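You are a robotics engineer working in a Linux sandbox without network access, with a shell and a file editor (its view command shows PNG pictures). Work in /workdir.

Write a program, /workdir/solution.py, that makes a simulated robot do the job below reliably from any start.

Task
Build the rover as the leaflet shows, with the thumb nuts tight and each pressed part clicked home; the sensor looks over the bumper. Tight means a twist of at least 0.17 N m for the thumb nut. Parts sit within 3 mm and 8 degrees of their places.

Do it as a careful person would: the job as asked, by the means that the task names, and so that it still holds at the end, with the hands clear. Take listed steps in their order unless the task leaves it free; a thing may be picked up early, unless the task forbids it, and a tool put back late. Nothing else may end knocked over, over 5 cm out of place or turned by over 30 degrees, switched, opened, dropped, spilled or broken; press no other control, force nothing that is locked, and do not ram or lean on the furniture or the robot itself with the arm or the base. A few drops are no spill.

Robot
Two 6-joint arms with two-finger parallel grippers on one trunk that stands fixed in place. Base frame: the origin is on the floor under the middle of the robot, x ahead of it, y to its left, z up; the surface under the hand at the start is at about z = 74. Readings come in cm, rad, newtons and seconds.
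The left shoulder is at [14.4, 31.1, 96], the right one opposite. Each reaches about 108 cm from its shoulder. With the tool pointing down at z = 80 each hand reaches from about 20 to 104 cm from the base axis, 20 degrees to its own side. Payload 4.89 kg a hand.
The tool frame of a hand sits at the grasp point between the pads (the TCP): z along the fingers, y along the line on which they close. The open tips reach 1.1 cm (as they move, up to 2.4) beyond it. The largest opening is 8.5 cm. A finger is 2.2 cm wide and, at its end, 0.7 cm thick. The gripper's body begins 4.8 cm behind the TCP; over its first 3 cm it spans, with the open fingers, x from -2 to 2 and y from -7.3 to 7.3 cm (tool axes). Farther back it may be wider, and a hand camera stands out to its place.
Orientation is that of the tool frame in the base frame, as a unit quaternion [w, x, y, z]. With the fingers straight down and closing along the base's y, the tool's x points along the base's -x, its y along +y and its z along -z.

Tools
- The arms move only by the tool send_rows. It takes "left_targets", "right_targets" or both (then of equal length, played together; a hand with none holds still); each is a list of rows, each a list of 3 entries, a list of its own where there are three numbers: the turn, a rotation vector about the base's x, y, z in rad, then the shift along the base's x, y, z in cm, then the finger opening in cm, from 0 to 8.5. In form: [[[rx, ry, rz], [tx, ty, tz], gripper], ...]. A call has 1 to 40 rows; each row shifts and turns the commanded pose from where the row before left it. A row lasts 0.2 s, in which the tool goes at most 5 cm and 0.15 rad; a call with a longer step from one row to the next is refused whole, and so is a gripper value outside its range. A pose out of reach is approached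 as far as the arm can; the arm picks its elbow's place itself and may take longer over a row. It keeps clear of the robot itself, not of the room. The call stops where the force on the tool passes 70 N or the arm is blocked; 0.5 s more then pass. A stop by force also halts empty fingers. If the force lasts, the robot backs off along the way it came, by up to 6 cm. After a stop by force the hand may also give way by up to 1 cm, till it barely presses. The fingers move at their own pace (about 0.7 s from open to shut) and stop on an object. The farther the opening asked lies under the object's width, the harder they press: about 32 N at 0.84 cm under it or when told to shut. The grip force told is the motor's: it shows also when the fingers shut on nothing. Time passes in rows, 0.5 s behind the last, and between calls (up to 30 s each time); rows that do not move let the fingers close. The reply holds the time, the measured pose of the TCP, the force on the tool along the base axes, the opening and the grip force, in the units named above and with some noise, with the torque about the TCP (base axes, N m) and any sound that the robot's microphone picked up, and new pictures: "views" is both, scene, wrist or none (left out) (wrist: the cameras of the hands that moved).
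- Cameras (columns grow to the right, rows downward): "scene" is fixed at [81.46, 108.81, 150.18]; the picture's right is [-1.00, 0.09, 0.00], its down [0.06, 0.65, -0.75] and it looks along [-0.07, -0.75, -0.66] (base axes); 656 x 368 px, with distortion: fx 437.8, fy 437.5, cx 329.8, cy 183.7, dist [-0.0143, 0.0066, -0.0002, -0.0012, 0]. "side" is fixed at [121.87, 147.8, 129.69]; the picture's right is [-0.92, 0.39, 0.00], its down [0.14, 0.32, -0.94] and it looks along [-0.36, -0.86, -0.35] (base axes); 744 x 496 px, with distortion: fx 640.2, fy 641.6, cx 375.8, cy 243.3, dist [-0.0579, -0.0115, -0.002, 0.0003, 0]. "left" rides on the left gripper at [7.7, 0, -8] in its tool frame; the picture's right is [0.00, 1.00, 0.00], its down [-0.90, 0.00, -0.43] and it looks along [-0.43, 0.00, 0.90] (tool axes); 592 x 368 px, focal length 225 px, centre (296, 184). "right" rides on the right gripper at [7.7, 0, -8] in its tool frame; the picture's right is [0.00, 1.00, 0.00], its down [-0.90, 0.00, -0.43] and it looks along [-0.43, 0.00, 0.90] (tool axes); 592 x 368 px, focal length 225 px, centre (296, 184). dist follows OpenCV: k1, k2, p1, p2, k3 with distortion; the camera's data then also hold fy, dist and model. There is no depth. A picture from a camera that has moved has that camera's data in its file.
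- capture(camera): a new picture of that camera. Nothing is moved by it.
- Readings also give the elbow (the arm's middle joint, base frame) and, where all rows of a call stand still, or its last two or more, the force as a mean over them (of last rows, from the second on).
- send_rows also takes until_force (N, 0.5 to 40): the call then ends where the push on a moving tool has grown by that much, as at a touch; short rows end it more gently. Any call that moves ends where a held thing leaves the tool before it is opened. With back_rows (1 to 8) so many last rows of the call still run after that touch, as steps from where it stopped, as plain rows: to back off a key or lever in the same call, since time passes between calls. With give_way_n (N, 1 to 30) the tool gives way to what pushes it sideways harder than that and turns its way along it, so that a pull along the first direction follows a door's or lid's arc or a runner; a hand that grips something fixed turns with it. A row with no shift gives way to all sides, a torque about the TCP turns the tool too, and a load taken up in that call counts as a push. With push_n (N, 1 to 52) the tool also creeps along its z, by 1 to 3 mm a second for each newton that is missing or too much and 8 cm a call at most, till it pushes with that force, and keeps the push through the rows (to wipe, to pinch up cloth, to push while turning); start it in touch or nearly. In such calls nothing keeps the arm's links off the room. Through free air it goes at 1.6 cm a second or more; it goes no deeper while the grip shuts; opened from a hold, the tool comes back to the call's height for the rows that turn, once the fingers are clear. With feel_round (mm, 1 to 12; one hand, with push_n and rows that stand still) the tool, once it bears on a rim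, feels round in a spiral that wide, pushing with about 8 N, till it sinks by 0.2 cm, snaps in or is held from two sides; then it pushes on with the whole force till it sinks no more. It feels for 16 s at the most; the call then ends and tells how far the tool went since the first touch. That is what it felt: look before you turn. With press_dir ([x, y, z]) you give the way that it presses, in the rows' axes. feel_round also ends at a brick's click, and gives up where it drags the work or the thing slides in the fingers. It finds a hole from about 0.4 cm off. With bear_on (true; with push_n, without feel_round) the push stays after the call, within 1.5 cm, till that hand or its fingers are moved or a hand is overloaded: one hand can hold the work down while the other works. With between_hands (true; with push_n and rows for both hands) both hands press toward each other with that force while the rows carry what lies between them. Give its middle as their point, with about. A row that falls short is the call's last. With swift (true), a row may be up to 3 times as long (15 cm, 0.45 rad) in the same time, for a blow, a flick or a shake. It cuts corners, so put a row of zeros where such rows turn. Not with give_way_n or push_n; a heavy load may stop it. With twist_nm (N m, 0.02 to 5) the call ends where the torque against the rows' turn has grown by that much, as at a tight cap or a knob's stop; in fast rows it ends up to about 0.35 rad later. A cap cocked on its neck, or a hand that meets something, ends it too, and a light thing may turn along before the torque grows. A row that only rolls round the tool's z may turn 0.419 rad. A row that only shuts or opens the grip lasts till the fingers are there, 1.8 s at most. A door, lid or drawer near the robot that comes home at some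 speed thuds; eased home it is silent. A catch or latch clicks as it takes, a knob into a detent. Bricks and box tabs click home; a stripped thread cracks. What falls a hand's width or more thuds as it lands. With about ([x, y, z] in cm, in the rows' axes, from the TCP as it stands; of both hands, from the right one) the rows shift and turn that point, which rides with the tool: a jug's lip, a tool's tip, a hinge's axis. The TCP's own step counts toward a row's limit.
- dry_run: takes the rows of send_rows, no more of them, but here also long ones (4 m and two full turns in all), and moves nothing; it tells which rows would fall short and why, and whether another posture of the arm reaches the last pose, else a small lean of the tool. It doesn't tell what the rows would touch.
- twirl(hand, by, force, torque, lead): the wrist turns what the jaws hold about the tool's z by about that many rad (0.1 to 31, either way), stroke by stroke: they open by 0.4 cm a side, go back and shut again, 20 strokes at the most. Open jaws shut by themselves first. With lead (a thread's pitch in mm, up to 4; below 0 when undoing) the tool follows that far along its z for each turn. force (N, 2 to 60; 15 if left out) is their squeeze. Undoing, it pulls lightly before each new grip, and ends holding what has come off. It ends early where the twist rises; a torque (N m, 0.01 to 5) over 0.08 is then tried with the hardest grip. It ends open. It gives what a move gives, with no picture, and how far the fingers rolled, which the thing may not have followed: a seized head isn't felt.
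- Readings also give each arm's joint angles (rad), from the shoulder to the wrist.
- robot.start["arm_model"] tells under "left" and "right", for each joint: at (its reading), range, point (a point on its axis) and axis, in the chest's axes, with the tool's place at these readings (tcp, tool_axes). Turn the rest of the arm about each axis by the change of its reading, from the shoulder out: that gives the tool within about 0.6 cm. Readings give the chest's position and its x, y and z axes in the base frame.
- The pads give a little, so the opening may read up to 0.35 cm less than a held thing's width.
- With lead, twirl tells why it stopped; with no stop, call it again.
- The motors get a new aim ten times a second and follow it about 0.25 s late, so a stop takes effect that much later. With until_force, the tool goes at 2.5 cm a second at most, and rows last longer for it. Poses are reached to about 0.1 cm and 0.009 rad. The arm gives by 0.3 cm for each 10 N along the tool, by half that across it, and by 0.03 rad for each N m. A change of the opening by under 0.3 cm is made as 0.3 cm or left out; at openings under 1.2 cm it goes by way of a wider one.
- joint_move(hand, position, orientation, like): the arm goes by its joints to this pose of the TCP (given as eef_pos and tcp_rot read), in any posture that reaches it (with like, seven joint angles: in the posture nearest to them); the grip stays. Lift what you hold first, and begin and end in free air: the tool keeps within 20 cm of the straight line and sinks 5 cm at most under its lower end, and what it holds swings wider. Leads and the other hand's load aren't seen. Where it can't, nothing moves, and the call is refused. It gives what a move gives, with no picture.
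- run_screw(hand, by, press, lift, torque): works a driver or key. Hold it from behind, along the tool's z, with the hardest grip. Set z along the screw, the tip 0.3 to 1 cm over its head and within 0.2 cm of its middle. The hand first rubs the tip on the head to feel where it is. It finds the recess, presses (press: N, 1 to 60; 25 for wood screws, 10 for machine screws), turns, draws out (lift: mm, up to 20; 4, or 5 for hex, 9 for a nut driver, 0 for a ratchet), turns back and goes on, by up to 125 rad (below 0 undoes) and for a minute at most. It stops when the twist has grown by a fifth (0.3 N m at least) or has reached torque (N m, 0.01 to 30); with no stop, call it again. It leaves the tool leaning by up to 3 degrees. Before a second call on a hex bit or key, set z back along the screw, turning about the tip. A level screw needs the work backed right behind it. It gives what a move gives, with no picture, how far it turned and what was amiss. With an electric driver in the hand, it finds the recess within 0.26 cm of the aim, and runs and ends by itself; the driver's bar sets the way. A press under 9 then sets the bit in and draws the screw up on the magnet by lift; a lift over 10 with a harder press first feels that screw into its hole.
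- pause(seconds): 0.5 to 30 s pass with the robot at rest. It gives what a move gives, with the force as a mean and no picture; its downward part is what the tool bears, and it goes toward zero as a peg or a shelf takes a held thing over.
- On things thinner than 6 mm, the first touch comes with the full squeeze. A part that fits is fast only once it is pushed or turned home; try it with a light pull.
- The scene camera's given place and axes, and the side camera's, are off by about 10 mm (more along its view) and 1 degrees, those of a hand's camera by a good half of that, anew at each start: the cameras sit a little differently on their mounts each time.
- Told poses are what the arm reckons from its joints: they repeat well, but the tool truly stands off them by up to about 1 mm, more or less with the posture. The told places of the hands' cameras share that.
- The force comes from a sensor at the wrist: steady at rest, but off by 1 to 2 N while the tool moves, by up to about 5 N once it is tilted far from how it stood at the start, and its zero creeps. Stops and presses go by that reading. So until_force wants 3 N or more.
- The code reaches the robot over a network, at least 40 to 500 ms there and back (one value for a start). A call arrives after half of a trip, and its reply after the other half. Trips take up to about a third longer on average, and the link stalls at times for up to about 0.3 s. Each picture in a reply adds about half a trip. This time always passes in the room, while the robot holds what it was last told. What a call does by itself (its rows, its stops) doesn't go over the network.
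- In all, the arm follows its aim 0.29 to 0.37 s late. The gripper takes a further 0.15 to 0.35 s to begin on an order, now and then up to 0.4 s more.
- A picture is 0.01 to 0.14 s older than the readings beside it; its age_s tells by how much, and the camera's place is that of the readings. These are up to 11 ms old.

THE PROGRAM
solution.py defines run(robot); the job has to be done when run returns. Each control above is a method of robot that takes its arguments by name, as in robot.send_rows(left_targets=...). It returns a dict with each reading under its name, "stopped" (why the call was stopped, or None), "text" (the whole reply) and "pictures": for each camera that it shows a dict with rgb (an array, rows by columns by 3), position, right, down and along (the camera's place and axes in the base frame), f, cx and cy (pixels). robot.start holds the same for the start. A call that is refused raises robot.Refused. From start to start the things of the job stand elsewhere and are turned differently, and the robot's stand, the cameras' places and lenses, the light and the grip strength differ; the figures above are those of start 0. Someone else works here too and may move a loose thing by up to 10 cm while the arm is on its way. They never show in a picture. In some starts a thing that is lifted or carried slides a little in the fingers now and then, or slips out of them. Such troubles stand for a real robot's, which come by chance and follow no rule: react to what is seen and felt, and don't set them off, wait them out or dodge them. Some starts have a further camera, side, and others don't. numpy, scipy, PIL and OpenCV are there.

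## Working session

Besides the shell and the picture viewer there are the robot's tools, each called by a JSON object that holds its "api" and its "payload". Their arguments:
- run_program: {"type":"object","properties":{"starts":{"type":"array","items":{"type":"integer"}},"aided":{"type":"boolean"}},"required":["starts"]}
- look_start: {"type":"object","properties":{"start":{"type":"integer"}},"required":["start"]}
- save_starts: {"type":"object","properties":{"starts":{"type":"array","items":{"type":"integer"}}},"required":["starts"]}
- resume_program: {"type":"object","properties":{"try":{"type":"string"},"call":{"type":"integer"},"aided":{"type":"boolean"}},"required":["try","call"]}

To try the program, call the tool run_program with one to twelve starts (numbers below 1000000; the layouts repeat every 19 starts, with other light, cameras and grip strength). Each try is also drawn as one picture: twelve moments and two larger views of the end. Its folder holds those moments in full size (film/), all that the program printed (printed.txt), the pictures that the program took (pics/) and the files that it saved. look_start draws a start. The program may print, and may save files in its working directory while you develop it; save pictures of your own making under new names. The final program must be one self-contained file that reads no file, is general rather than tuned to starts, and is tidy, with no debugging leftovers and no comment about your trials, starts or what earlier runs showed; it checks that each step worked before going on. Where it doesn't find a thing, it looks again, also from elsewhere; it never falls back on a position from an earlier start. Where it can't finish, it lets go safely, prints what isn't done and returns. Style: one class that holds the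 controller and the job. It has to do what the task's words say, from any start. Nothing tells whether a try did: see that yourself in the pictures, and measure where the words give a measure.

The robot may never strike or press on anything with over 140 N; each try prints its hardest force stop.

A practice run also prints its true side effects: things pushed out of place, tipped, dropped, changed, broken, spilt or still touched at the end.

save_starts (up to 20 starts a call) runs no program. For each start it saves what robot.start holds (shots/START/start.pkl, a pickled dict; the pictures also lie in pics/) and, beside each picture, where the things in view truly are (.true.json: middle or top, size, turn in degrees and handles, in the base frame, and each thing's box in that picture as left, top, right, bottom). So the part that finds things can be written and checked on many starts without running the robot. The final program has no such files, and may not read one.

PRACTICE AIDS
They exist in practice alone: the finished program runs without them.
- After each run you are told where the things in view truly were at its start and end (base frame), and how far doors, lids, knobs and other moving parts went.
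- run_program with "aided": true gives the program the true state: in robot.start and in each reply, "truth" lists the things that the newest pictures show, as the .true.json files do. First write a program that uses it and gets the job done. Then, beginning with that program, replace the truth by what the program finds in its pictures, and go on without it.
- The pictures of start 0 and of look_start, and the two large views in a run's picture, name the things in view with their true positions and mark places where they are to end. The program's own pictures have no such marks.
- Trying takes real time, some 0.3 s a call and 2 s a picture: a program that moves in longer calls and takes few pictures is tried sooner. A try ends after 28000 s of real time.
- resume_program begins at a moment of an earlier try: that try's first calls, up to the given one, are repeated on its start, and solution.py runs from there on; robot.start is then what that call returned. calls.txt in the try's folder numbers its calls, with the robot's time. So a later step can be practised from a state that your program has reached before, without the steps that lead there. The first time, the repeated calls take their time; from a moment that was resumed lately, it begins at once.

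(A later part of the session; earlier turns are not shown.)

```bash
cd /workdir && sed -n 1,420p src/f_job.py
```

```text
# ------------------------------------------------------------------------------------ the job

def make_step(kind, base, place, entry, pressed=False):
    """A part's place on its base, and how far from there it is still free."""
    return Record(kind=kind, base=base, place=place, entry=entry, pressed=pressed, part=None, fast=False)


def leaflet_steps():
    return [
        *[make_step('motor', 'chassis', upright(3.975 * s, 0, 1.65, np.pi * (s < 0)), 1.3) for s in SIDES],
        *[make_step('clip', 'chassis', upright(4.5 * s, 0, 1.5), 1.3, True) for s in SIDES],
        *[make_step('wheel', 'chassis', upright(7.1 * s, 0, 2.85, np.pi * (s < 0)), 1.2, True) for s in SIDES[::-1]],
        make_step('bumper', 'chassis', upright(0, -7.5, 1.5), 1.2, True),
        make_step('battery', 'chassis', upright(0, 4.71, 1.5), 0.8),
        *[make_step('spacer', 'chassis', upright(x, y, 1.5), 5.45) for x, y in STUDS],
        make_step('deck', 'chassis', upright(0, DECK_Y, 5.1), 1.85),
        *[make_step('nut', 'chassis', upright(x, y, 5.5), 1.45) for x, y in STUDS],
        make_step('sensor', 'deck', upright(0, -6.5, 0.4), 0.85, True),
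        make_step('controller', 'deck', upright(0, 0.3, 0.4), 1.1, True),
        make_step('beacon', 'deck', upright(-4.2, 5.7, 0.4), 0.95, True),
        make_step('antenna', 'deck', upright(4.2, 5.7, 0.4), 0.95, True)]


KIT = {'deck': 1, 'full rack': 1, 'bumper': 1, 'battery': 1, 'controller': 1, 'sensor': 1, 'motor': 2,
       'beacon': 1, 'clip': 2, 'antenna': 1, 'nut': 3, 'spacer': 3}
# Reach and bearing of the left hand for views of the whole table, as seen from its shoulder.
OVERVIEWS = ((74, 0.0), (57, -0.5), (78, -0.3), (62, 0.25), (52, -0.85), (42, -0.3))
# Heights at which the hand may travel (0 for straight on), and the reach that it then keeps to spare.
LOW_WAYS = ((0, 0), (83, 1), (85, 2), (87, 2))
HIGH_WAYS = ((89, 3), (95, 5), (95, 15), (105, 12), (108, 25))
THREAD_PITCH_MM, THREAD_LENGTH, FIRST_ROLL = 0.8, 0.48, -1.3
# The twist at the wrist that a nut is turned to, and the least that will do, with a margin for the hand's push.
FULL_NM, TIGHT_NM = 0.3, 0.25
# How far a pose may be off, along and about the axes.
STEADY = np.array([0.03, 0.03, 0, 0, 0, 0.003])
IN_PLACE = np.array([0.2, 0.2, 0.2, 0.03, 0.03, 0.03])
HELD_FIRMLY = np.array([0.1, 0.05, 0.02, 0.003, 0.003, 0.01])
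HELD_LOOSELY = np.array([0.04, 0.05, 0.5, 0.01, 0.04, 0.01])
ATTEMPTS = 6


class RoverBuilder:
    """Moves the arms, keeps track of the things on the table, and works through the leaflet.

    Whatever goes wrong raises a RuntimeError, upon which the step in hand is tried again.
    """

    def __init__(self, robot):
        self.robot = robot
        self.readings = dict(robot.start)
        self.aim = {hand: self.tool(hand) for hand in SHOULDERS}
        self.opening = {hand: min(self.gap(hand), 8.5) for hand in SHOULDERS}
        self.mount = np.eye(4)
        self.things = []
        self.rover = []
        self.overviews = []
        self.blocked = []
        self.held = None
        self.steps = leaflet_steps()
        self.step = self.steps[0]

    # -------------------------------------------------------------------------------- moving

    def call(self, control, **arguments):
        try:
            reply = getattr(self.robot, control)(**arguments)
        except self.robot.Refused as refusal:
            raise RuntimeError(f'the robot refused a call: {refusal}') from refusal
        self.readings.update(reply)
        # A pressed part snaps as it goes home, and pops if it comes out again.
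        for sound in str(reply.get('heard')).split(', '):
            if sound in ('snap', 'pop') and self.step.pressed:
                self.step.fast = sound == 'snap'
        return reply

    def tool(self, hand='left'):
        w, x, y, z = self.readings[f'{hand}_tcp_rot']
        return frame(self.readings[f'{hand}_eef_pos'], Rotation.from_quat([x, y, z, w]).as_rotvec())

    def gap(self, hand='left'):
        return self.readings[f'{hand}_finger_gap']

    def move(self, goal, hand='left', stride=4.5, **options):
        """Go straight to the goal; gives the reason if the arm stopped on the way."""
        poses = [self.aim[hand]] + route(hand, self.aim[hand], goal, stride)
        rows = [[turn_of(b @ inverse(a)).tolist(), (b - a)[:3, 3].tolist(), float(self.opening[hand])]
                for a, b in zip(poses, poses[1:])]
        for first in range(0, len(rows), 40):
            stopped = self.call('send_rows', **{f'{hand}_targets': rows[first:first + 40]}, **options)['stopped']
            if stopped:
                break
        self.aim[hand] = self.tool(hand) if stopped else goal
        self.check_load()
        return stopped

    def go(self, goal, hand='left', stride=4.5, **options):
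        """A move that has to get through."""
        stopped = self.move(goal, hand, stride, **options)
        if stopped:
            raise RuntimeError(f'the {hand} hand was stopped: {stopped}')
        if distance(self.tool(hand), goal) > 0.15:
            self.aim[hand] = self.tool(hand)

    def check_load(self):
        if self.held and self.gap() < self.held.width - 0.6:
            part, self.held = self.held, None
            part.pose, part.lost = self.tool() @ part.in_hand, True
            raise RuntimeError(f'the {part.kind} slipped out of the fingers')

    def push(self, force, rows=5, **options):
        """Press along the fingers for a moment; a push of 1 N takes the load off again."""
        still = [[[0, 0, 0], [0, 0, 0], float(self.opening['left'])]] * rows
        self.call('send_rows', left_targets=still, push_n=force, **options)
        self.aim['left'] = self.tool()
        self.check_load()

    def set_fingers(self, opening):
        self.opening['left'] = opening
        self.move(self.aim['left'])

    def obstacles(self, *but):
        return cloud_of([thing for thing in self.things if not thing.lost and not among(thing, (self.held, *but))])

    def room(self, tool, cloud, enough=1.2):
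        """The room that the left hand and its load would have at this pose."""
        room = clearance('left', tool, self.gap(), cloud, enough)
        if self.held:
            load = placed(self.held, tool @ self.held.in_hand)
            room = min(room, room_around(load, cloud, enough), above_table(load))
        return room

    def way_to(self, goal):
        """Corners of a free way to the goal, or None; only near its ends may it be as narrow as they are."""
        start, cloud = self.aim['left'], self.obstacles()
        ends = [(end, self.room(end, cloud)) for end in (start, goal)]

        def free(pose):
            least = min(1.2, *(room + 0.2 * max(distance(pose, end) - 4, 0) for end, room in ends)) - 0.1
            return reachable('left', pose, 0.1) and self.room(pose, cloud) > least

        for height, spare in HIGH_WAYS if any(thing.lost for thing in self.things) else LOW_WAYS + HIGH_WAYS:
            corners = [drawn_in('left', shifted(end, max(height - end[2, 3], 0) * Z), spare)
                       for end in (start, goal) if height] + [goal]
            if all(free(pose) for a, b in zip([start] + corners, corners) for pose in route('left', a, b, 1.5)):
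                return corners
        return None

    def travel(self, goal):
        """Go to the goal by a free way, more gently with a part in hand."""
        corners = self.way_to(goal)
        if corners is None:
            raise RuntimeError('the hand has no free way')
        for corner in corners:
            if not np.allclose(corner, self.aim['left'], atol=0.01):
                self.go(corner, stride=2.5 if self.held else 4.5)

    # -------------------------------------------------------------------------------- looking

    def look(self):
        """A view from where the hand is; loose things that are gone from it are noted as lost."""
        picture = self.call('capture', camera='left')['pictures']['left']
        view = make_view(picture, self.mount, self.gap())
        if self.held:
            self.held.pose = view.tool @ self.held.in_hand
        for thing in vanished(view, self.things):
            thing.lost |= not (thing.trusted or among(thing, self.rover + [self.step.part]))
        return view

    def look_at(self, point, away, turn=0.0, lean=0.0):
        """A view of the point from the first free place near the wanted one, or None."""
        cloud = self.obstacles()
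        changes = product((0, 4, 10, 16), (0, 0.3, 0.6, 0.8), (0, -0.4, 0.4, -turn / 2, -turn))
        for farther, more, aside in sorted(changes, key=lambda change: np.abs(change) @ [0.3, 2, 1.5]):
            tool = vantage(point, away + farther, outward('left', point) + turn + aside, lean + more)
            if reachable('left', tool) and self.room(tool, cloud, enough=2.5) > 2 and self.way_to(tool):
                self.travel(tool)
                return self.look()
        return None

    def look_around(self, point, away, sides):
        """Views of the point from as many as possible of the sides, each a turn and a lean."""
        return list(filter(None, [self.look_at(point, away, *side) for side in sides]))

    def overview(self, reach, bearing):
        self.travel(shifted(pointing(bearing - 0.4), SHOULDERS['left'] + reach * along(bearing) + 11 * Z))
        return self.look()

    def all_of(self, kind):
        return [thing for thing in self.things if thing.kind == kind]

    def others(self, thing):
        return [other for other in self.things if other is not thing and not other.lost]

    def calibrate(self, views, blurs):
        """Fit the place of the camera on the hand together with all things known."""
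        fit(self.things, views, self.things, ON_TABLE, blurs, calibrate=True)
        self.mount = inverse(views[0].told) @ views[0].pose

    def take_stock(self, kind, count, views):
        """Find so many things of a kind; while in doubt, look closer at the candidates, and then farther afield."""
        inspected = []
        while True:
            found = [thing for thing in find(kind, views, self.things) if thing.likeness > FAINT][:count + 1]
            weakest, rival = ([thing.likeness for thing in found] + [0] * (count + 1))[count - 1:count + 1]
            doubtful = [centre_of(thing) for thing in found if thing.likeness < max(LIKELY, rival + 0.15) and self.rover
                        and all(np.linalg.norm(centre_of(thing) - place) > 4 for place in inspected)]
            if weakest > max(LIKELY, rival + 0.15):
                break
            if doubtful:
                inspected.append(doubtful[0])
                views += self.look_around(doubtful[0], 23, [(0, 0)])
            elif len(self.overviews) < len(OVERVIEWS) and weakest < rival + 0.3:
                self.overviews.append(self.overview(*OVERVIEWS[len(self.overviews)]))
                views.append(self.overviews[-1])
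            elif weakest > POSSIBLE:
                break
            else:
                raise RuntimeError(f'no {kind} was found')
        self.things += found[:count]

    def survey(self):
        """Park the right hand, and find everything on the table."""
        self.go(shifted(pointing(0.0), SHOULDERS['right'] + [36, 2, 12]), 'right')
        self.set_fingers(8.5)
        self.overviews = [self.overview(*place) for place in OVERVIEWS[:2]]
        views = list(self.overviews)
        self.take_stock('chassis', 1, views)
        self.rover = self.things[:1]
        centre = apply(self.rover[0].pose, 1.5 * Z)
        self.things.append(find_leaflet(views, self.things, centre))
        views += self.look_around(centre, 21, ((-1.6, 0.2), (-0.2, -0.15), (0.3, 0.5), (1.8, 0.2)))
        self.calibrate(views, (10, 6, 3, 2))
        for kind, count in KIT.items():
            self.take_stock(kind, count, views)
            if kind == 'bumper':
                self.calibrate(views, (4, 2, 1))
        rack = self.all_of('full rack')[0]
        rack.kind, rack.shape = 'rack', SHAPES['rack']
        self.things += [make_thing('wheel', rack.pose @ frame(slot)) for slot in RACK_SLOTS]
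        views += self.look_around(centre_of(rack), 22, ((-0.7, 0.3), (0.5, 0.3)))
        for wheel in self.all_of('wheel'):
            self.face_cap(wheel, views[-2:])
        self.calibrate(views, (3, 2, 1, 0.8))
        self.things.append(make_thing('riser', shifted(self.all_of('deck')[0].pose, -DECK_RISER * Z)))
        self.overviews = [against(view, self.things) for view in self.overviews]

    def face_cap(self, wheel, views):
        """Settle which way round a wheel stands."""
        ways = spun(wheel, (0, np.pi))
        fit(ways, views, self.others(wheel), ON_TABLE)
        masks = [covered(view, [view.fingers]) for view in views]
        wheel.pose = max(ways, key=lambda way: rate(way, views, masks)).pose

    def shows(self, part, view):
        """Whether the view shows the part about where it should be; if so, its pose is refined."""
        trial = placed(part, part.pose)
        turns = YAW_PERIODS[part.kind] > 0 or not stands(part)
        fit([trial], [view], self.others(part), ON_TABLE * [1, 1, 1, 1, 1, turns], (5, 2.5, 1.2, 0.8))
        if trial.support > SEEN:
            part.pose = trial.pose
        return trial.support > SEEN

    def places_to_search(self, part):
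        """Where a lost part was last, and then wherever a view of the table shows a stray patch of its colour."""
        searched = [centre_of(part) * [1, 1, 0] + (TABLE_HEIGHT + 1) * Z]
        yield searched[0]
        for where in OVERVIEWS:
            view = against(self.overview(*where), self.others(part))
            hidden = view.tints[BLUE] > 128
            for place in colour_patches(view, hidden, *SIGNS[part.kind]):
                if (all(np.linalg.norm(place - other) > 12 for other in searched)
                        and on_table(view, view.depth == 0, place, part.shape.radius + 1)):
                    searched.append(place)
                    yield place

    def search(self, part):
        """The best find of a lost part: seen from above at the likely places, and then closely from all round."""
        best = None
        for place in self.places_to_search(part):
            found = None
            for away, sides in ((25, ((-1.3, 0), (0, 0), (1.3, 0))), (18, ((2, 0.35), (0, 0.35), (-2, 0.35)))):
                views = self.look_around(place, away, sides)
                found = find_stray(part.kind, views, self.others(part), place) if len(views) > 1 else found
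                if not found:
                    break
                place = centre_of(found)
            if found and found.likeness > (best.likeness if best else POSSIBLE):
                best = found
                if best.likeness > LIKELY:
                    break
        return best

    def find_lost(self):
        """Search for each part that isn't where it was."""
        for part in [thing for thing in self.things if thing.lost]:
            found = self.search(part)
            if found is None:
                raise RuntimeError(f'the {part.kind} was not found again')
            part.pose, part.lost, part.trusted = found.pose, False, distance(found.pose, part.pose) < 0.3

    def track_rover(self, view, freedom=STEADY, search=False):
        """Refit the rover, as far as it is built, as one body; False if the view doesn't show it."""
        body = joined(self.rover)
        others = [thing for thing in self.things if not among(thing, self.rover) and not thing.lost]
        if search:
            hidden = covered(view, others + [view.fingers])
            body = best_match([view], [hidden], spun(body, np.arange(36) * TURN / 36), square(12, 25))
        fit([body], [view], others, freedom, (3, 1.5, 0.8) if freedom is STEADY else (8, 4, 2, 1, 0.8))
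        if body.support < SEEN:
            return False
        change = body.pose @ inverse(self.rover[0].pose)
        for part in self.rover:
            part.pose = change @ part.pose
        return True

    def locate_rover(self):
        """Take a good look at the rover, which may have shifted."""
        for turn in (0, 1.2, -1.2):
            view = self.look_at(apply(self.rover[0].pose, 3 * Z), 25, turn)
            if view and (self.track_rover(view, ON_TABLE) or self.track_rover(view, ON_TABLE, search=True)):
                return
        raise RuntimeError('the rover was not found again')

    def measure_load(self, view):
        """Refit the held part in the fingers; it counts as having slid only if that fits clearly better."""
        part = self.held
        firm, *slid = (placed(part, shifted(part.pose, -way * Z)) for way in (0, 0, 0.4, 0.8))
        fit([firm], [view], self.others(part), HELD_FIRMLY, (1.5, 0.8), axes=view.tool)
        fit(slid, [view], self.others(part), HELD_LOOSELY, (3, 1.5, 0.8), axes=view.tool)
        firm.support += 0.1 * (distance(firm.pose, part.pose) < 0.15)
        part.pose = max([firm] + slid, key=lambda trial: trial.support).pose
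        part.in_hand = inverse(view.tool) @ part.pose

    def sits(self, step, allowed=0.3):
        """Whether the part is seen in its place, give or take so much, and not better where it was let go."""
        part, freedom = step.part, IN_PLACE * [1, 1, 1, 1, 1, YAW_PERIODS[step.kind] > 0]
        for turn in (None, 0.8, -0.8):
            view = self.look() if turn is None else self.look_at(self.target(step)[:3, 3], 20, turn)
            if view and self.track_rover(view, ON_TABLE):
                target = self.target(step)
                seated, left = placed(part, target), placed(part, part.pose)
                fit([seated, left], [view], self.others(part), freedom)
                least = max(SEEN, left.support - 0.2) if distance(left.pose, target) > allowed else SEEN
                if (seated.support > least and distance(seated.pose, target) < allowed
                        and np.linalg.norm(turn_of(inverse(target) @ seated.pose)) < 0.1):
                    part.pose, part.lost = seated.pose if step.kind == 'deck' else target, False
                    return True
        return False

    # -------------------------------------------------------------------------------- handling

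    def pick(self, part, grip):
        """Take the part up by this grip; False if it or another thing has turned out to be elsewhere."""
        planned = part.pose
        self.set_fingers(grip.opening)
        self.travel(backed(planned @ grip.pose, 4.5))
        part.lost = not self.shows(part, self.look())
        off = inverse(planned) @ part.pose
        if (any(thing.lost for thing in self.things) or distance(off, np.eye(4)) > 0.6
                or np.linalg.norm(turn_of(off)) > 0.15):
            return False
        tool = part.pose @ grip.pose
        self.go(backed(tool, 3.5))
        part.lost = True
        self.go(tool, stride=0.5, until_force=8)
        self.set_fingers(max(grip.width - 1.2, 0))
        if abs(self.gap() - grip.width + 0.1) > 0.4:
            raise RuntimeError(f'the fingers missed the {part.kind}')
        self.held, part.grip, part.width, part.lost = part, grip, self.gap(), False
        part.in_hand = inverse(self.tool()) @ part.pose
        part.in_hand[1, 3] = inverse(grip.pose)[1, 3]
        lift = 6 if part.kind != 'deck' and above_table(part) > 1.2 else 3
        self.go(shifted(tool, lift * Z), stride=1.0)
        return True

    def let_go(self):
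        """Open the fingers a little and draw back."""
        part, self.held = self.held, None
        part.pose = self.tool() @ part.in_hand
        self.set_fingers(part.grip.release)
        self.go(backed(self.tool(), 4.5), stride=1.5)

    def over_table(self, points, margin):
        """Whether the first views showed table top under the points and this far around them."""
        around = (points * [1, 1, 0] + TABLE_HEIGHT * Z)[..., None, :] + square(margin, 4)
        table = np.zeros(around.shape[:-1], bool)
        for view in self.overviews:
            pixels = project(view, around)
            table |= within(view, pixels, 0) & (tint(view, BLUE, pixels) > 0.5)
        return table.mean(-1) > 0.9

    def free_places(self, part):
        """Spots of bare table for the part that the upright hand reaches, the handiest first."""
        spots = SHOULDERS['left'] * [1, 1, 0] + TABLE_HEIGHT * Z + square(86, 58)
        reach = np.linalg.norm(spots[:, :2] - SHOULDERS['left'][:2], axis=1)
        cloud = np.vstack([self.obstacles(), *self.blocked])
        spots = [spot for spot in spots[(reach > 45) & (reach < 86) & self.over_table(spots, 6)]
                 if np.linalg.norm((cloud - spot)[:, :2], axis=1).min() > 5]
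        ends = np.array([centre_of(part), centre_of(self.rover[0])])
        return sorted(spots, key=lambda spot: np.linalg.norm(ends - spot, axis=1).sum())

    def landing_pose(self, spot, yaw):
        """The tool pose at which the held part, as upright as may be, or a finger meets the table."""
        part = self.held
        tool = pointing(yaw) @ frame(turn=landing(part.kind, part.in_hand, part.grip.width)[1])
        tool = shifted(tool, spot - centre_of(placed(part, tool @ part.in_hand)))
        gripper = Record(shape=gripper_shape(part.grip.width), pose=tool)
        return shifted(tool, -min(above_table(placed(part, tool @ part.in_hand)), above_table(gripper)) * Z)

    def set_down(self, target=None):
        """Put the held part on the table, where a grip from straight above can take it to the target."""
        part, cloud = self.held, self.obstacles()
        part.in_hand = righted(part.kind, part.in_hand, -Z) if part.kind == 'wheel' else part.in_hand
        self.measure_load(self.look())
        for spot in self.free_places(part)[:40]:
            costs = {yaw: grip_cost(shifted(self.landing_pose(spot, yaw), 0.6 * Z), part.grip.release, cloud, 0.5)
                     for yaw in np.arange(12) * TURN / 12}
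            for yaw in sorted((yaw for yaw in costs if costs[yaw] < np.inf), key=costs.get):
                tool = self.landing_pose(spot, yaw)
                rest = placed(part, righted(part.kind, tool @ part.in_hand, Z))
```

```bash
cd /workdir && sed -n 420,710p src/f_job.py; cat /tmp/t256.py; cat dev/replay.py; cat dev/hooks.py
```

```text
                rest = placed(part, righted(part.kind, tool @ part.in_hand, Z))
                handy = target is None or not stands(rest) or seating_grips(rest, target, cloud)
                if handy and room_around(rest, cloud, 2) > 1.5 and self.way_to(shifted(tool, 5 * Z)):
                    self.travel(shifted(tool, 5 * Z))
                    self.measure_load(self.look())
                    tool = self.landing_pose(spot, yaw)
                    self.blocked.append(spot)
                    self.go(shifted(tool, 0.8 * Z), stride=0.5, until_force=8)
                    self.blocked.pop()
                    self.move(shifted(tool, -0.2 * Z), stride=0.1, until_force=3.5)
                    self.let_go()
                    part.pose = righted(part.kind, part.pose, Z)
                    part.lost = part.pose[2, 2] < 0.9
                    part.pose = grounded(placed(part, levelled(part)))
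                    return
        raise RuntimeError(f'there is no room to set the {part.kind} down')

    def drag(self, part):
        """Slide a part into the open with the finger tips on its top; False if there is no way to."""
        cloud = self.obstacles(part)
        tool = touching(summit(part), cloud)
        shift = None if tool is None else drag_for(part, tool, cloud, lambda point: self.over_table(point, 3))
        if shift is None:
            return False
        self.set_fingers(0)
        self.travel(backed(tool, 3))
        part.lost = True
        self.go(shifted(tool, 0.7 * Z), stride=1.0, until_force=5)
        self.move(shifted(tool, -0.6 * Z), stride=0.25, until_force=4)
        self.move(shifted(self.aim['left'], shift), stride=0.3, push_n=5, press_dir=[0, 0, -1])
        self.aim['left'] = self.tool()
        self.go(shifted(self.tool(), 4 * Z), stride=1.5)
        part.pose = shifted(part.pose, shift)
        return True

    def fetch(self, step):
        """Get the part into the hand, gripped so that it can go to its place."""
        part, target = step.part, self.target(step)
        for _ in range(10):
            self.find_lost()
            cloud = self.obstacles(part)
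            grips = seating_grips(part, target, cloud)
            grip = grips[0] if grips else carrying_grip(part, cloud)
            if grip is None and self.drag(part):
                continue
            grip = grip or carrying_grip(part, cloud, play=0.5, least=0.02)
            if grip is None:
                part.lost = True
                raise RuntimeError(f'the {part.kind} is out of reach')
            toppled = not stands(part)
            if self.pick(part, grip):
                if grips:
                    part.in_hand = part.in_hand @ grip.pose @ inverse(grips[1].pose)
                    return
                self.set_down(target)
                part.lost |= toppled
        raise RuntimeError(f'the {part.kind} could not be taken up')

    # -------------------------------------------------------------------------------- assembling

    def target(self, step):
        return self.all_of(step.base)[0].pose @ step.place

    def line_up(self, step, offset, hover=0.0):
        """Hold the part exactly at this offset from its place; gives the tool pose for the place."""
        part, located = self.held, False
        for _ in range(4):
            above = shifted(self.target(step) @ inverse(part.in_hand), offset + hover * Z)
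            if distance(above, self.aim['left']) > 1:
                self.travel(shifted(above, 1.5 * Z))
            self.go(above, stride=0.5)
            view = self.look()
            self.measure_load(view)
            if not self.track_rover(view) and not located:
                self.locate_rover()
                located = True
                continue
            tool = self.target(step) @ inverse(part.in_hand)
            if distance(shifted(tool, offset + hover * Z), above) < 0.3:
                self.go(shifted(tool, offset), stride=0.5)
                if distance(self.aim['left'], shifted(tool, offset)) > 0:
                    self.go(shifted(tool, offset), stride=0.5)
                return tool
        raise RuntimeError(f'the {part.kind} could not be lined up')

    def sink_to(self, height):
        """Lower the hand till it bears; tells how far above this height that was."""
        self.move(shifted(self.aim['left'], (height - 0.4 - self.tool()[2, 3]) * Z), stride=0.2, until_force=5)
        return self.tool()[2, 3] - height

    def lower_into_place(self, step):
        """Lower the held part into its place, feeling for the way if it catches; one that sticks is left there."""
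        for slack in (0.35, 0.55, 0.65):
            seat = self.line_up(step, (step.entry + 0.5) * Z)[2, 3]
            height = seat + THREAD_LENGTH * (step.kind == 'nut')
            short = self.sink_to(height)
            for force, options in ((7, {}), (10, {'feel_round': 4})):
                if short > slack:
                    self.push(force, **options)
                    self.push(1, rows=2)
                    short = self.sink_to(height)
            if short <= slack:
                return
            lift = seat + step.entry + 0.5 - self.tool()[2, 3]
            if self.move(shifted(self.aim['left'], lift * Z), stride=0.25, until_force=5):
                self.sink_to(height)
                return
        raise RuntimeError(f'the {step.kind} would not go into its place')

    def slide_onto_shaft(self, step):
        """Slide the held wheel along its motor's shaft till it bears."""
        for _ in range(3):
            out = self.target(step)[:3, 0]
            tool = self.line_up(step, (step.entry + 0.5) * out, hover=4.0)
            self.move(shifted(tool, -0.15 * out), stride=0.1, until_force=8)
            if (self.tool() - tool)[:3, 3] @ out < 0.4:
                return
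            self.go(shifted(tool, (step.entry + 0.5) * out), stride=0.3)
            self.go(shifted(self.aim['left'], 4 * Z), stride=1.0)
        raise RuntimeError('the wheel would not go onto its shaft')

    def press(self, step, forces):
        """Press harder and harder till the part clicks or the fingers slide, and ease off without pulling."""
        height = self.tool()[2, 3]
        for force in forces:
            if not step.fast and height - self.tool()[2, 3] < 0.25:
                self.push(force)
        self.push(7)
        self.push(1, rows=3)

    def press_home(self, step):
        """Press on the part with shut fingers; on the controller, behind its buttons."""
        top = apply(self.target(step), [0, 0.4 * (step.kind == 'controller'), step.part.shape.corners[-1, 2]])
        cloud = self.obstacles(step.part)
        tool = min((shifted(pointing(yaw), top + finger_tip(0) * Z) for yaw in np.arange(12) * TURN / 12),
                   key=lambda tool: grip_cost(tool, 0, cloud, 0.1))
        self.travel(shifted(tool, 3 * Z))
        self.set_fingers(0)
        self.move(shifted(tool, -0.5 * Z), stride=0.25, until_force=5)
        self.press(step, (30, 45))
        self.go(shifted(tool, 3 * Z), stride=1.5)

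    def squeeze_home(self, step):
        """Squeeze the wheel against the back of its motor: one finger on its cap, the other between the motors."""
        back = self.target(step) @ frame((0.35 - abs(step.place[0, 3]), 0, 0.6))
        cloud = self.obstacles(step.part, *self.rover)
        tool = min((back @ frame((8.1 / 2, 0, finger_tip(7.4))) @ pointing(s * TURN / 4) for s in SIDES),
                   key=lambda tool: grip_cost(tool, 8.1, cloud, 0.1))
        self.set_fingers(8.1)
        self.travel(shifted(tool, 2 * Z))
        if not self.move(tool, stride=0.2, until_force=5):
            self.set_fingers(5.5)
            self.set_fingers(8.1)
        self.go(shifted(tool, 4 * Z), stride=1.5)

    def screw_down(self, step):
        """Run the nut down its thread and tighten it."""
        faces, nut = PINCHES['nut'][0], shifted(self.target(step), THREAD_LENGTH * Z)
        grip = min((grip for base in faces.frames for grip in grips_of(faces, base, faces.seating)),
                   key=lambda grip: abs(posture('left', nut @ grip.pose).roll - FIRST_ROLL))
        tool = nut @ grip.pose
        clear_of_deck = tool[2, 3] - THREAD_LENGTH + 0.2
        self.set_fingers(grip.opening)
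        self.travel(shifted(tool, 2 * Z))
        for _ in range(6):
            self.go(tool, stride=0.4)
            stopped = self.call('twirl', hand='left', by=31, lead=THREAD_PITCH_MM, torque=0.07)['stopped']
            self.aim['left'] = self.tool()
            if self.gap() < grip.width - 0.6:
                raise RuntimeError('the nut came off its stud')
            tool = shifted(tool, self.tool()[:3, 3] - tool[:3, 3])
            if stopped:
                tool = shifted(tool, (clear_of_deck - tool[2, 3]) * Z)
                step.fast = self.tighten(tool, grip)
                if step.fast:
                    break
        self.go(backed(self.tool(), 4.5), stride=1.5)

    def twist(self):
        return -float(np.dot(self.readings['left_wrist_torque'], self.tool()[:3, 2]))

    def wring(self):
        """Turn the nut on, bearing down a little, till the twist is full or grows no more; gives the most it was."""
        twists = [self.twist()]
        self.set_fingers(0)
        self.push(5, rows=3)
        while twists[-1] - twists[0] < FULL_NM and (len(twists) < 5 or twists[-1] > twists[-5] + 0.03):
            self.move(self.aim['left'] @ frame(turn=0.08 * Z))
            twists.append(self.twist())
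        self.push(1, rows=2)
        return max(twists) - twists[0]

    def tighten(self, tool, grip):
        """Tighten the nut, with a new grip when the fingers slip over its knurl; tells whether it came tight."""
        most = 0.0
        for turn in (0, 0.17, 0.35, 0.09):
            self.go(tool @ frame(turn=turn * Z))
            most = max(most, self.wring())
            self.set_fingers(grip.opening)
            if not 0.1 < most < FULL_NM:
                break
        return most > TIGHT_NM

    def put_in(self, step):
        """Bring the part to its place and let go of it there."""
        self.fetch(step)
        if step.kind == 'wheel':
            self.slide_onto_shaft(step)
        else:
            self.lower_into_place(step)
            if step.pressed:
                self.press(step, (20, 30, 38))
        self.let_go()

    def install(self, step, again):
        """Take one step of the leaflet, or what is left of it, and check the result."""
        slack = {'nut': THREAD_LENGTH + 0.3, 'wheel': 0.45}.get(step.kind, 0.3)
        nearby = again and distance(step.part.pose, self.target(step)) < 12
        if not step.fast and not (nearby and self.sits(step, slack)):
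            step.part.lost |= again
            self.put_in(step)
            if not step.fast and not self.sits(step, slack):
                raise RuntimeError(f'the {step.kind} does not sit in its place')
        if step.pressed or step.kind == 'nut':
            if not step.fast:
                {'wheel': self.squeeze_home, 'nut': self.screw_down}.get(step.kind, self.press_home)(step)
            if not step.fast:
                raise RuntimeError(f'the {step.kind} did not come fast')
            if not self.sits(step):
                raise RuntimeError(f'the {step.kind} is fast, but not seen in its place')

    def get_clear(self):
        """Draw the hand back, and put down whatever it holds."""
        self.aim['left'] = self.tool()
        if not self.held:
            self.set_fingers(min(self.gap() + 0.6, 8.5))
        self.move(backed(self.tool(), 5), stride=1.0, until_force=15)
        self.aim['left'] = self.tool()
        if self.held:
            self.set_down()
        self.set_fingers(8.5)

    def carry_out(self, step):
        """Do a step, recovering from setbacks."""
        self.step = step
        loose = [part for part in self.all_of(step.kind) if not among(part, self.rover)]
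        step.part = min(loose, key=lambda part: np.linalg.norm(part.pose[:3, 3] - SHOULDERS['left']))
        for attempt in range(ATTEMPTS):
            try:
                if attempt:
                    self.get_clear()
                    self.locate_rover()
                self.install(step, again=attempt > 0)
                self.rover.append(step.part)
                return
            except RuntimeError as setback:
                print(f'Setback: {setback}.')
        raise RuntimeError(f'the {step.kind} could not be fitted')

    def withdraw(self):
        """Leave the hand empty, open and well away from the table."""
        try:
            self.get_clear()
        except RuntimeError:
            if self.held:
                self.move(shifted(self.aim['left'], -20 * Z), stride=0.5, until_force=5)
                self.let_go()
        self.go(drawn_in('left', shifted(self.aim['left'], (105 - self.aim['left'][2, 3]) * Z), 25))

    def build(self):
        try:
            self.survey()
            while self.steps:
                self.carry_out(self.steps[0])
                self.steps.pop(0)
            print('The rover is built.')
        except Exception as trouble:
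            print(f'Stopped, as {trouble}. Not done: {", ".join(step.kind for step in self.steps)}.')
        try:
            self.withdraw()
        except RuntimeError as trouble:
            print(f'The hand could not be withdrawn: {trouble}.')


def run(robot):
    RoverBuilder(robot).build()
exec(open('/workdir/dev/replay.py').read().split("if __name__")[0])
def P(T): return f'{T[:3,3].round(2)} yaw {np.degrees(heading(T[:3,0])):.0f} up{T[:3,2].round(3)}'
b=surveyed('040_start257'); built(b,14); print(b.track_rover(b.view(761),ON_TABLE,search=True),P(b.rover[0].pose))
T=b.target(b.step); f=PINCHES['nut'][0]
print('nut target',P(T),'spare',max(posture('left',T@g.pose).spare for base in f.frames for g in grips_of(f,base,.5)), 'seating',seating_grips(b.step.part,T,b.obstacles(b.step.part)))
b=surveyed('040_start256'); built(b,11); deck=b.step.part; deck.lost=True
print(b.track_rover(b.view(484,2.3),ON_TABLE),P(b.rover[0].pose))
vs=[b.view(n) for n in (519,521,523)]
t=find_stray('deck',vs,b.others(deck),np.array([81,23,81.])); print(P(t.pose),centre_of(t),t.likeness,t.support)
deck.pose=t.pose; deck.lost=False
cloud=b.obstacles(deck); print('seating',seating_grips(deck,b.target(b.step),cloud)); g=carrying_grip(deck,cloud); tool=deck.pose@g.pose
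print('grip',g.pose.round(2),g.opening,P(tool),np.degrees(lean_of(tool)))
v=b.view(526,2.5); print('seen',P(v.tool@frame(4.5*Z)))
ims=[overlay(x,[deck],b.things,sc=1.3) for x in vs]
print(b.shows(deck,v),P(deck.pose))
ims.append(overlay(v,[deck],b.things,sc=1.3))
for way in (0,.5,1,1.5,2,3.5):
    T=backed(deck.pose@g.pose,way); print(way,clearance('left',T,g.opening,cloud,5),room_around(Record(shape=gripper_shape(2.5),pose=T),cloud_of([deck]),5), room_around(Record(shape=gripper_shape(2.5),pose=T),cloud_of(b.all_of('leaflet')),9))
pickle.dump((deck.pose,b.rover[0].pose),open('/tmp/d256.pkl','wb'))
tile(ims,2)
# offline survey of a final build's run from its saved pictures
import sys,os; sys.path.insert(0,'/workdir/dev'); os.environ['PARTS']='a b c d f'
from lib import *
def picture(run,n):
    p=json.load(open(f'{run}/pics/{n:03d}_left.json')); p['rgb']=np.ascontiguousarray(cv2.imread(f'{run}/pics/{n:03d}_left.png')[...,::-1]); return p
def numbers(run):
    ns=sorted(int(os.path.basename(f)[:3]) for f in glob.glob(run+'/pics/*_left.png'))
    return ns[-sum('capture' in l for l in open(run+'/calls.txt')):]
class Fake:
    class Refused(Exception): pass
    def __init__(s,run):
        s.run=run; s.ns=numbers(run); s.pose={'left':shifted(pointing(0.),[42.8,53.5,105.3]),'right':shifted(pointing(0.),[47,6.3,105.8])}; s.g={'left':8.5,'right':8.5}; s.start=s.read()
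    def read(s):
        r={'stopped':None}
        for h,T in s.pose.items():
            x,y,z,w=Rotation.from_matrix(T[:3,:3]).as_quat(); r.update({h+'_eef_pos':T[:3,3].copy(),h+'_tcp_rot':[w,x,y,z],h+'_finger_gap':s.g[h]})
        return r
    def send_rows(s,left_targets=(),right_targets=(),**k):
        for h,rows in (('left',left_targets),('right',right_targets)):
            for r,t,g in rows:
                T=frame(turn=r)@s.pose[h]; T[:3,3]=s.pose[h][:3,3]+t; s.pose[h]=T; s.g[h]=g
        return s.read()
    def capture(s,camera):
        n=s.ns.pop(0); p=picture(s.run,n); d=np.linalg.norm((s.pose['left']@LENS)[:3,3]-p['position'])
        if d>.5: print('picture',n,'off by',d)
        return {**s.read(),'pictures':{'left':p}}
def surveyed(name):
    run=glob.glob(f'/workdir/runs/{name}*')[0]; f=f'/tmp/survey_{name}.pkl'
    b=RoverBuilder(Fake(run))
    if os.path.exists(f): vars(b).update(pickle.load(open(f,'rb')))
    else:
        b.survey(); pickle.dump({k:v for k,v in vars(b).items() if k!='robot'},open(f,'wb'))
    b.run=run; b.view=lambda n,gap=8.5: make_view(picture(run,n),b.mount,gap)
    return b
def built(b,n):
    for step in b.steps[:n]:
        loose=[p for p in b.all_of(step.kind) if not among(p,b.rover)]
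        part=min(loose,key=lambda p:np.linalg.norm(p.pose[:3,3]-SHOULDERS['left'])); part.pose=b.target(step); b.rover.append(part)
    b.steps=b.steps[n:]; b.step=b.steps[0]
    b.step.part=min([p for p in b.all_of(b.step.kind) if not among(p,b.rover)],key=lambda p:np.linalg.norm(p.pose[:3,3]-SHOULDERS['left']))
if __name__=='__main__':
    b=surveyed(sys.argv[1]); print(b.mount[:3,3],np.degrees(turn_of(b.mount)))
    for t in b.things: print(t.kind,t.pose[:3,3].round(1),round(np.degrees(heading(t.pose[:3,0]))),end='; ')


# ================================================================ development hooks
import pickle as _pk, time as _time, os as _os, traceback as _tb, glob as _glob
np.set_printoptions(precision=2, suppress=True, linewidth=200)
_W = {}; _T0 = _time.time(); _LOG = open('log.txt', 'a'); _N = {'call': 0, 'snap': 0}
def log(*a):
    print(*a, file=_LOG, flush=True)
def _p(T): return f'{T[:3,3]} r{np.degrees(turn_of(T)).round(1)}'
_B = RoverBuilder
_SKIP = {'stopped', 'text', 't', 'pictures', 'truth', 'taken', 'chest position', 'chest axes'}
_call0 = _B.call
def _call(self, control, **k):
    w0 = _time.time(); r = _call0(self, control, **k); _N['call'] += 1; _W[control] = _W.get(control, 0) + _time.time() - w0
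    if control == 'capture':
        cam = k['camera']; p = dict(r['pictures'][cam]); p['truth'] = r.get('truth')
        p.update(mount=self.mount, gap=self.gap(), things=[(t.kind, t.pose) for t in self.things], held=None if not self.held else ([t is self.held for t in self.things].index(True), self.held.in_hand))
        p['jpg'] = cv2.imencode('.png', p.pop('rgb'))[1]
        _pk.dump(p, open(f"s{_N['call']:04d}.pkl", 'wb')); log(f"  #{_N['call']} look")
    else:
        h = 'right' if 'right_targets' in k or k.get('hand') == 'right' else 'left'
        extra = {a: b for a, b in r.items() if a not in _SKIP and not a.startswith(('left_', 'right_')) and 'joints allow' not in a}
        extra = {a[-22:]: b for a, b in extra.items() if not a.startswith('stopped in')}
        opts = {a: b for a, b in k.items() if not a.endswith('targets')}
        rows = k.get(h + '_targets', [])
        log(f"  #{_N['call']} t{r.get('t')} {control[:5]} {h[0]} n{len(rows)} {np.sum([x[1] for x in rows],0) if rows else ''} {opts or ''} -> {r[h+'_eef_pos']} F{np.array(r[h+'_contact_force']).round(1)} M{np.array(r[h+'_wrist_torque'])} g{r[h+'_finger_gap']}/{r[h+'_grip_force']}", extra or '', 'STOP ' + r['stopped'][29:90] if r['stopped'] else '')
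    return r
_B.call = _call
def _wrap(name, before=None, after=None):
    f = getattr(_B, name, None)
    if f is None: return
    def g(self, *a, **k):
        m = before(self, *a, **k) if before else None
        r = f(self, *a, **k)
        if after: after(self, m, r, *a, **k)
        return r
    setattr(_B, name, g)
def _moved(self, m, r, goal, hand='left', *a, **k):
    T = self.tool(hand); e = T[:3, 3] - goal[:3, 3]
    log(f'      err {e} {turn_of(T @ inverse(goal)).round(3).tolist()}')
if VERBOSE: _wrap('move', None, _moved)
_FIT = {}
_fit0 = fit
def fit(things, *a, **k):
    before = things[0].pose; _fit0(things, *a, **k); _FIT.update(sup=things[0].support, d=inverse(before) @ things[0].pose)
def _f(): return f"sup{_FIT['sup']:.2f} d {_p(_FIT['d'])}"
_wrap('shows', None, lambda s, m, r, t, *a, **k: log(f' shows {t.kind} {r} {_f()}'))
_KIND = {'gear motor':'motor','rover battery':'battery','spacer':'spacer','rover deck':'deck','motor clip':'clip','rover wheel':'wheel','bumper':'bumper','thumb nut':'nut'}
def _true(s, t):
    c = [np.array(x['centre']) for x in s.readings.get('truth') or [] if _KIND.get(x['name'], x['name'].split()[-1].replace('aerial', 'antenna')) == t.kind]
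    return f"true{min((x - centre_of(t) for x in c), key=np.linalg.norm) @ s.tool()[:3, :3]}" if c else ''
_wrap('measure_load', lambda s, *a: s.held.in_hand, lambda s, m, r, *a: log(f' load {s.held.kind} d {(s.held.in_hand - m)[:3,3]} r{np.degrees(turn_of(s.held.in_hand @ inverse(m))).round(1)}', _true(s, s.held), 'SLID' if distance(s.held.in_hand, m) > .2 else ''))
_wrap('sink_to', None, lambda s, m, r, h: log(f' sink {s.held.kind} {s.tool()[2,3] - h:.2f}'))
_wrap('track_rover', None, lambda s, m, r, *a, **k: log(f' track {r} {_f()}', k or ''))
_TW = []
_wrap('twist', None, lambda s, m, r: _TW.append(r))
_wrap('wring', lambda s, *a: _TW.clear(), lambda s, m, r, *a: log(f' WRING {np.array(_TW) - _TW[0]} grip{s.readings["left_grip_force"]} z{s.tool()[2,3]:.2f}'))
_wrap('tighten', None, lambda s, m, r, *a: log(f' TIGHTEN {r}'))
_print = print
def print(*a, **k):
    _print(*a, **k)
    if 'file' not in k: log(' PRINT', *a)
_wrap('pick', lambda s, p, g: log(f' pick {p.kind} at {p.pose[:3,3]} up{p.pose[2,2]:.2f} w{g.width} lean{np.degrees(lean_of(p.pose @ g.pose)):.0f} spare{posture("left", p.pose @ g.pose).spare:.1f} roll{posture("left", p.pose @ g.pose).roll:.1f}'))
_wrap('find_lost', lambda s: [log(f' LOST {t.kind} {t.pose[:3,3]}') for t in s.things if t.lost])
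_fs0 = find_stray
def find_stray(kind, views, known, near):
    r = _fs0(kind, views, known, near); log(f' STRAY {kind} near {near} views{len(views)}', r and f'{centre_of(r)} up{r.pose[2,2]:.2f} low{above_table(r):.2f} like{r.likeness:.2f}'); return r
_wrap('sits', None, lambda s, m, r, st, *a: log(f' SITS {st.kind} {r} {_f()} fast {st.fast}'))
_wrap('press_home', lambda s, *a: log(' FINGERTIPS'))
def _tr(s, t):
    c = [x for x in s.readings.get('truth') or [] if _KIND.get(x['name']) == t.kind]
    x = min(c, key=lambda x: np.linalg.norm(x['centre'] - centre_of(t)), default=None)
    return f"TRUE {x['centre']} tilt {x.get('tilt')}" if x else ''
_wrap('search', None, lambda s, m, r, t: log(f' FOUND {t.kind}', r and f'{centre_of(r)} up{r.pose[2,:3]} like{r.likeness:.2f}', _tr(s, r or t)))
_wrap('drag', lambda s, t: log(f' DRAG {t.kind} {centre_of(t)}'), lambda s, m, r, t: log(f' DRAGGED to {centre_of(t)}'))
_wrap('set_down', lambda s, *a: s.held, lambda s, t, r, *a: log(f' SETDOWN {t.kind} {centre_of(t)} lost {t.lost} lean {np.degrees(lean_of(s.tool())):.0f}'))
def _surveyed(s, *a):
    log('mount', _p(s.mount))
    for t in s.things: log(f'   {t.kind} {t.pose[:3,3]} {np.degrees(heading(t.pose[:3,0])):.0f} like{getattr(t,"likeness",0):.2f} sup{getattr(t,"support",0):.2f}')
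_wrap('survey', None, _surveyed)
def _save(s, tag):
    d = {k: v for k, v in vars(s).items() if k not in ('robot', 'readings', 'survey')}
    d['overviews'] = [Record(**{k: v for k, v in vars(o).items() if k not in ('rgb', 'opponent', 'depth')}) for o in d['overviews']]
    _pk.dump((d, _N['call']), open(f'state_{tag}.pkl', 'wb')); log(f"== {tag} after call {_N['call']} cpu {_time.process_time():.0f} wall {_time.time() - _T0:.0f}")
_wrap('carry_out', lambda s, st: _save(s, f'{19 - len(s.steps):02d}_{st.kind}'))
_wrap('build', None, lambda s, m, r: _save(s, 'end'))
def restore(robot, path):
    b = _B(robot); d, n = _pk.load(open(_glob.glob('/workdir/runs/' + path)[0], 'rb')); _N['call'] = n
    steps = b.steps; vars(b).update(d); b.steps = steps[-len(d['steps']):]
    for t in b.things: t.shape = SHAPES[t.kind]
    b.survey = lambda: None
    return b
```

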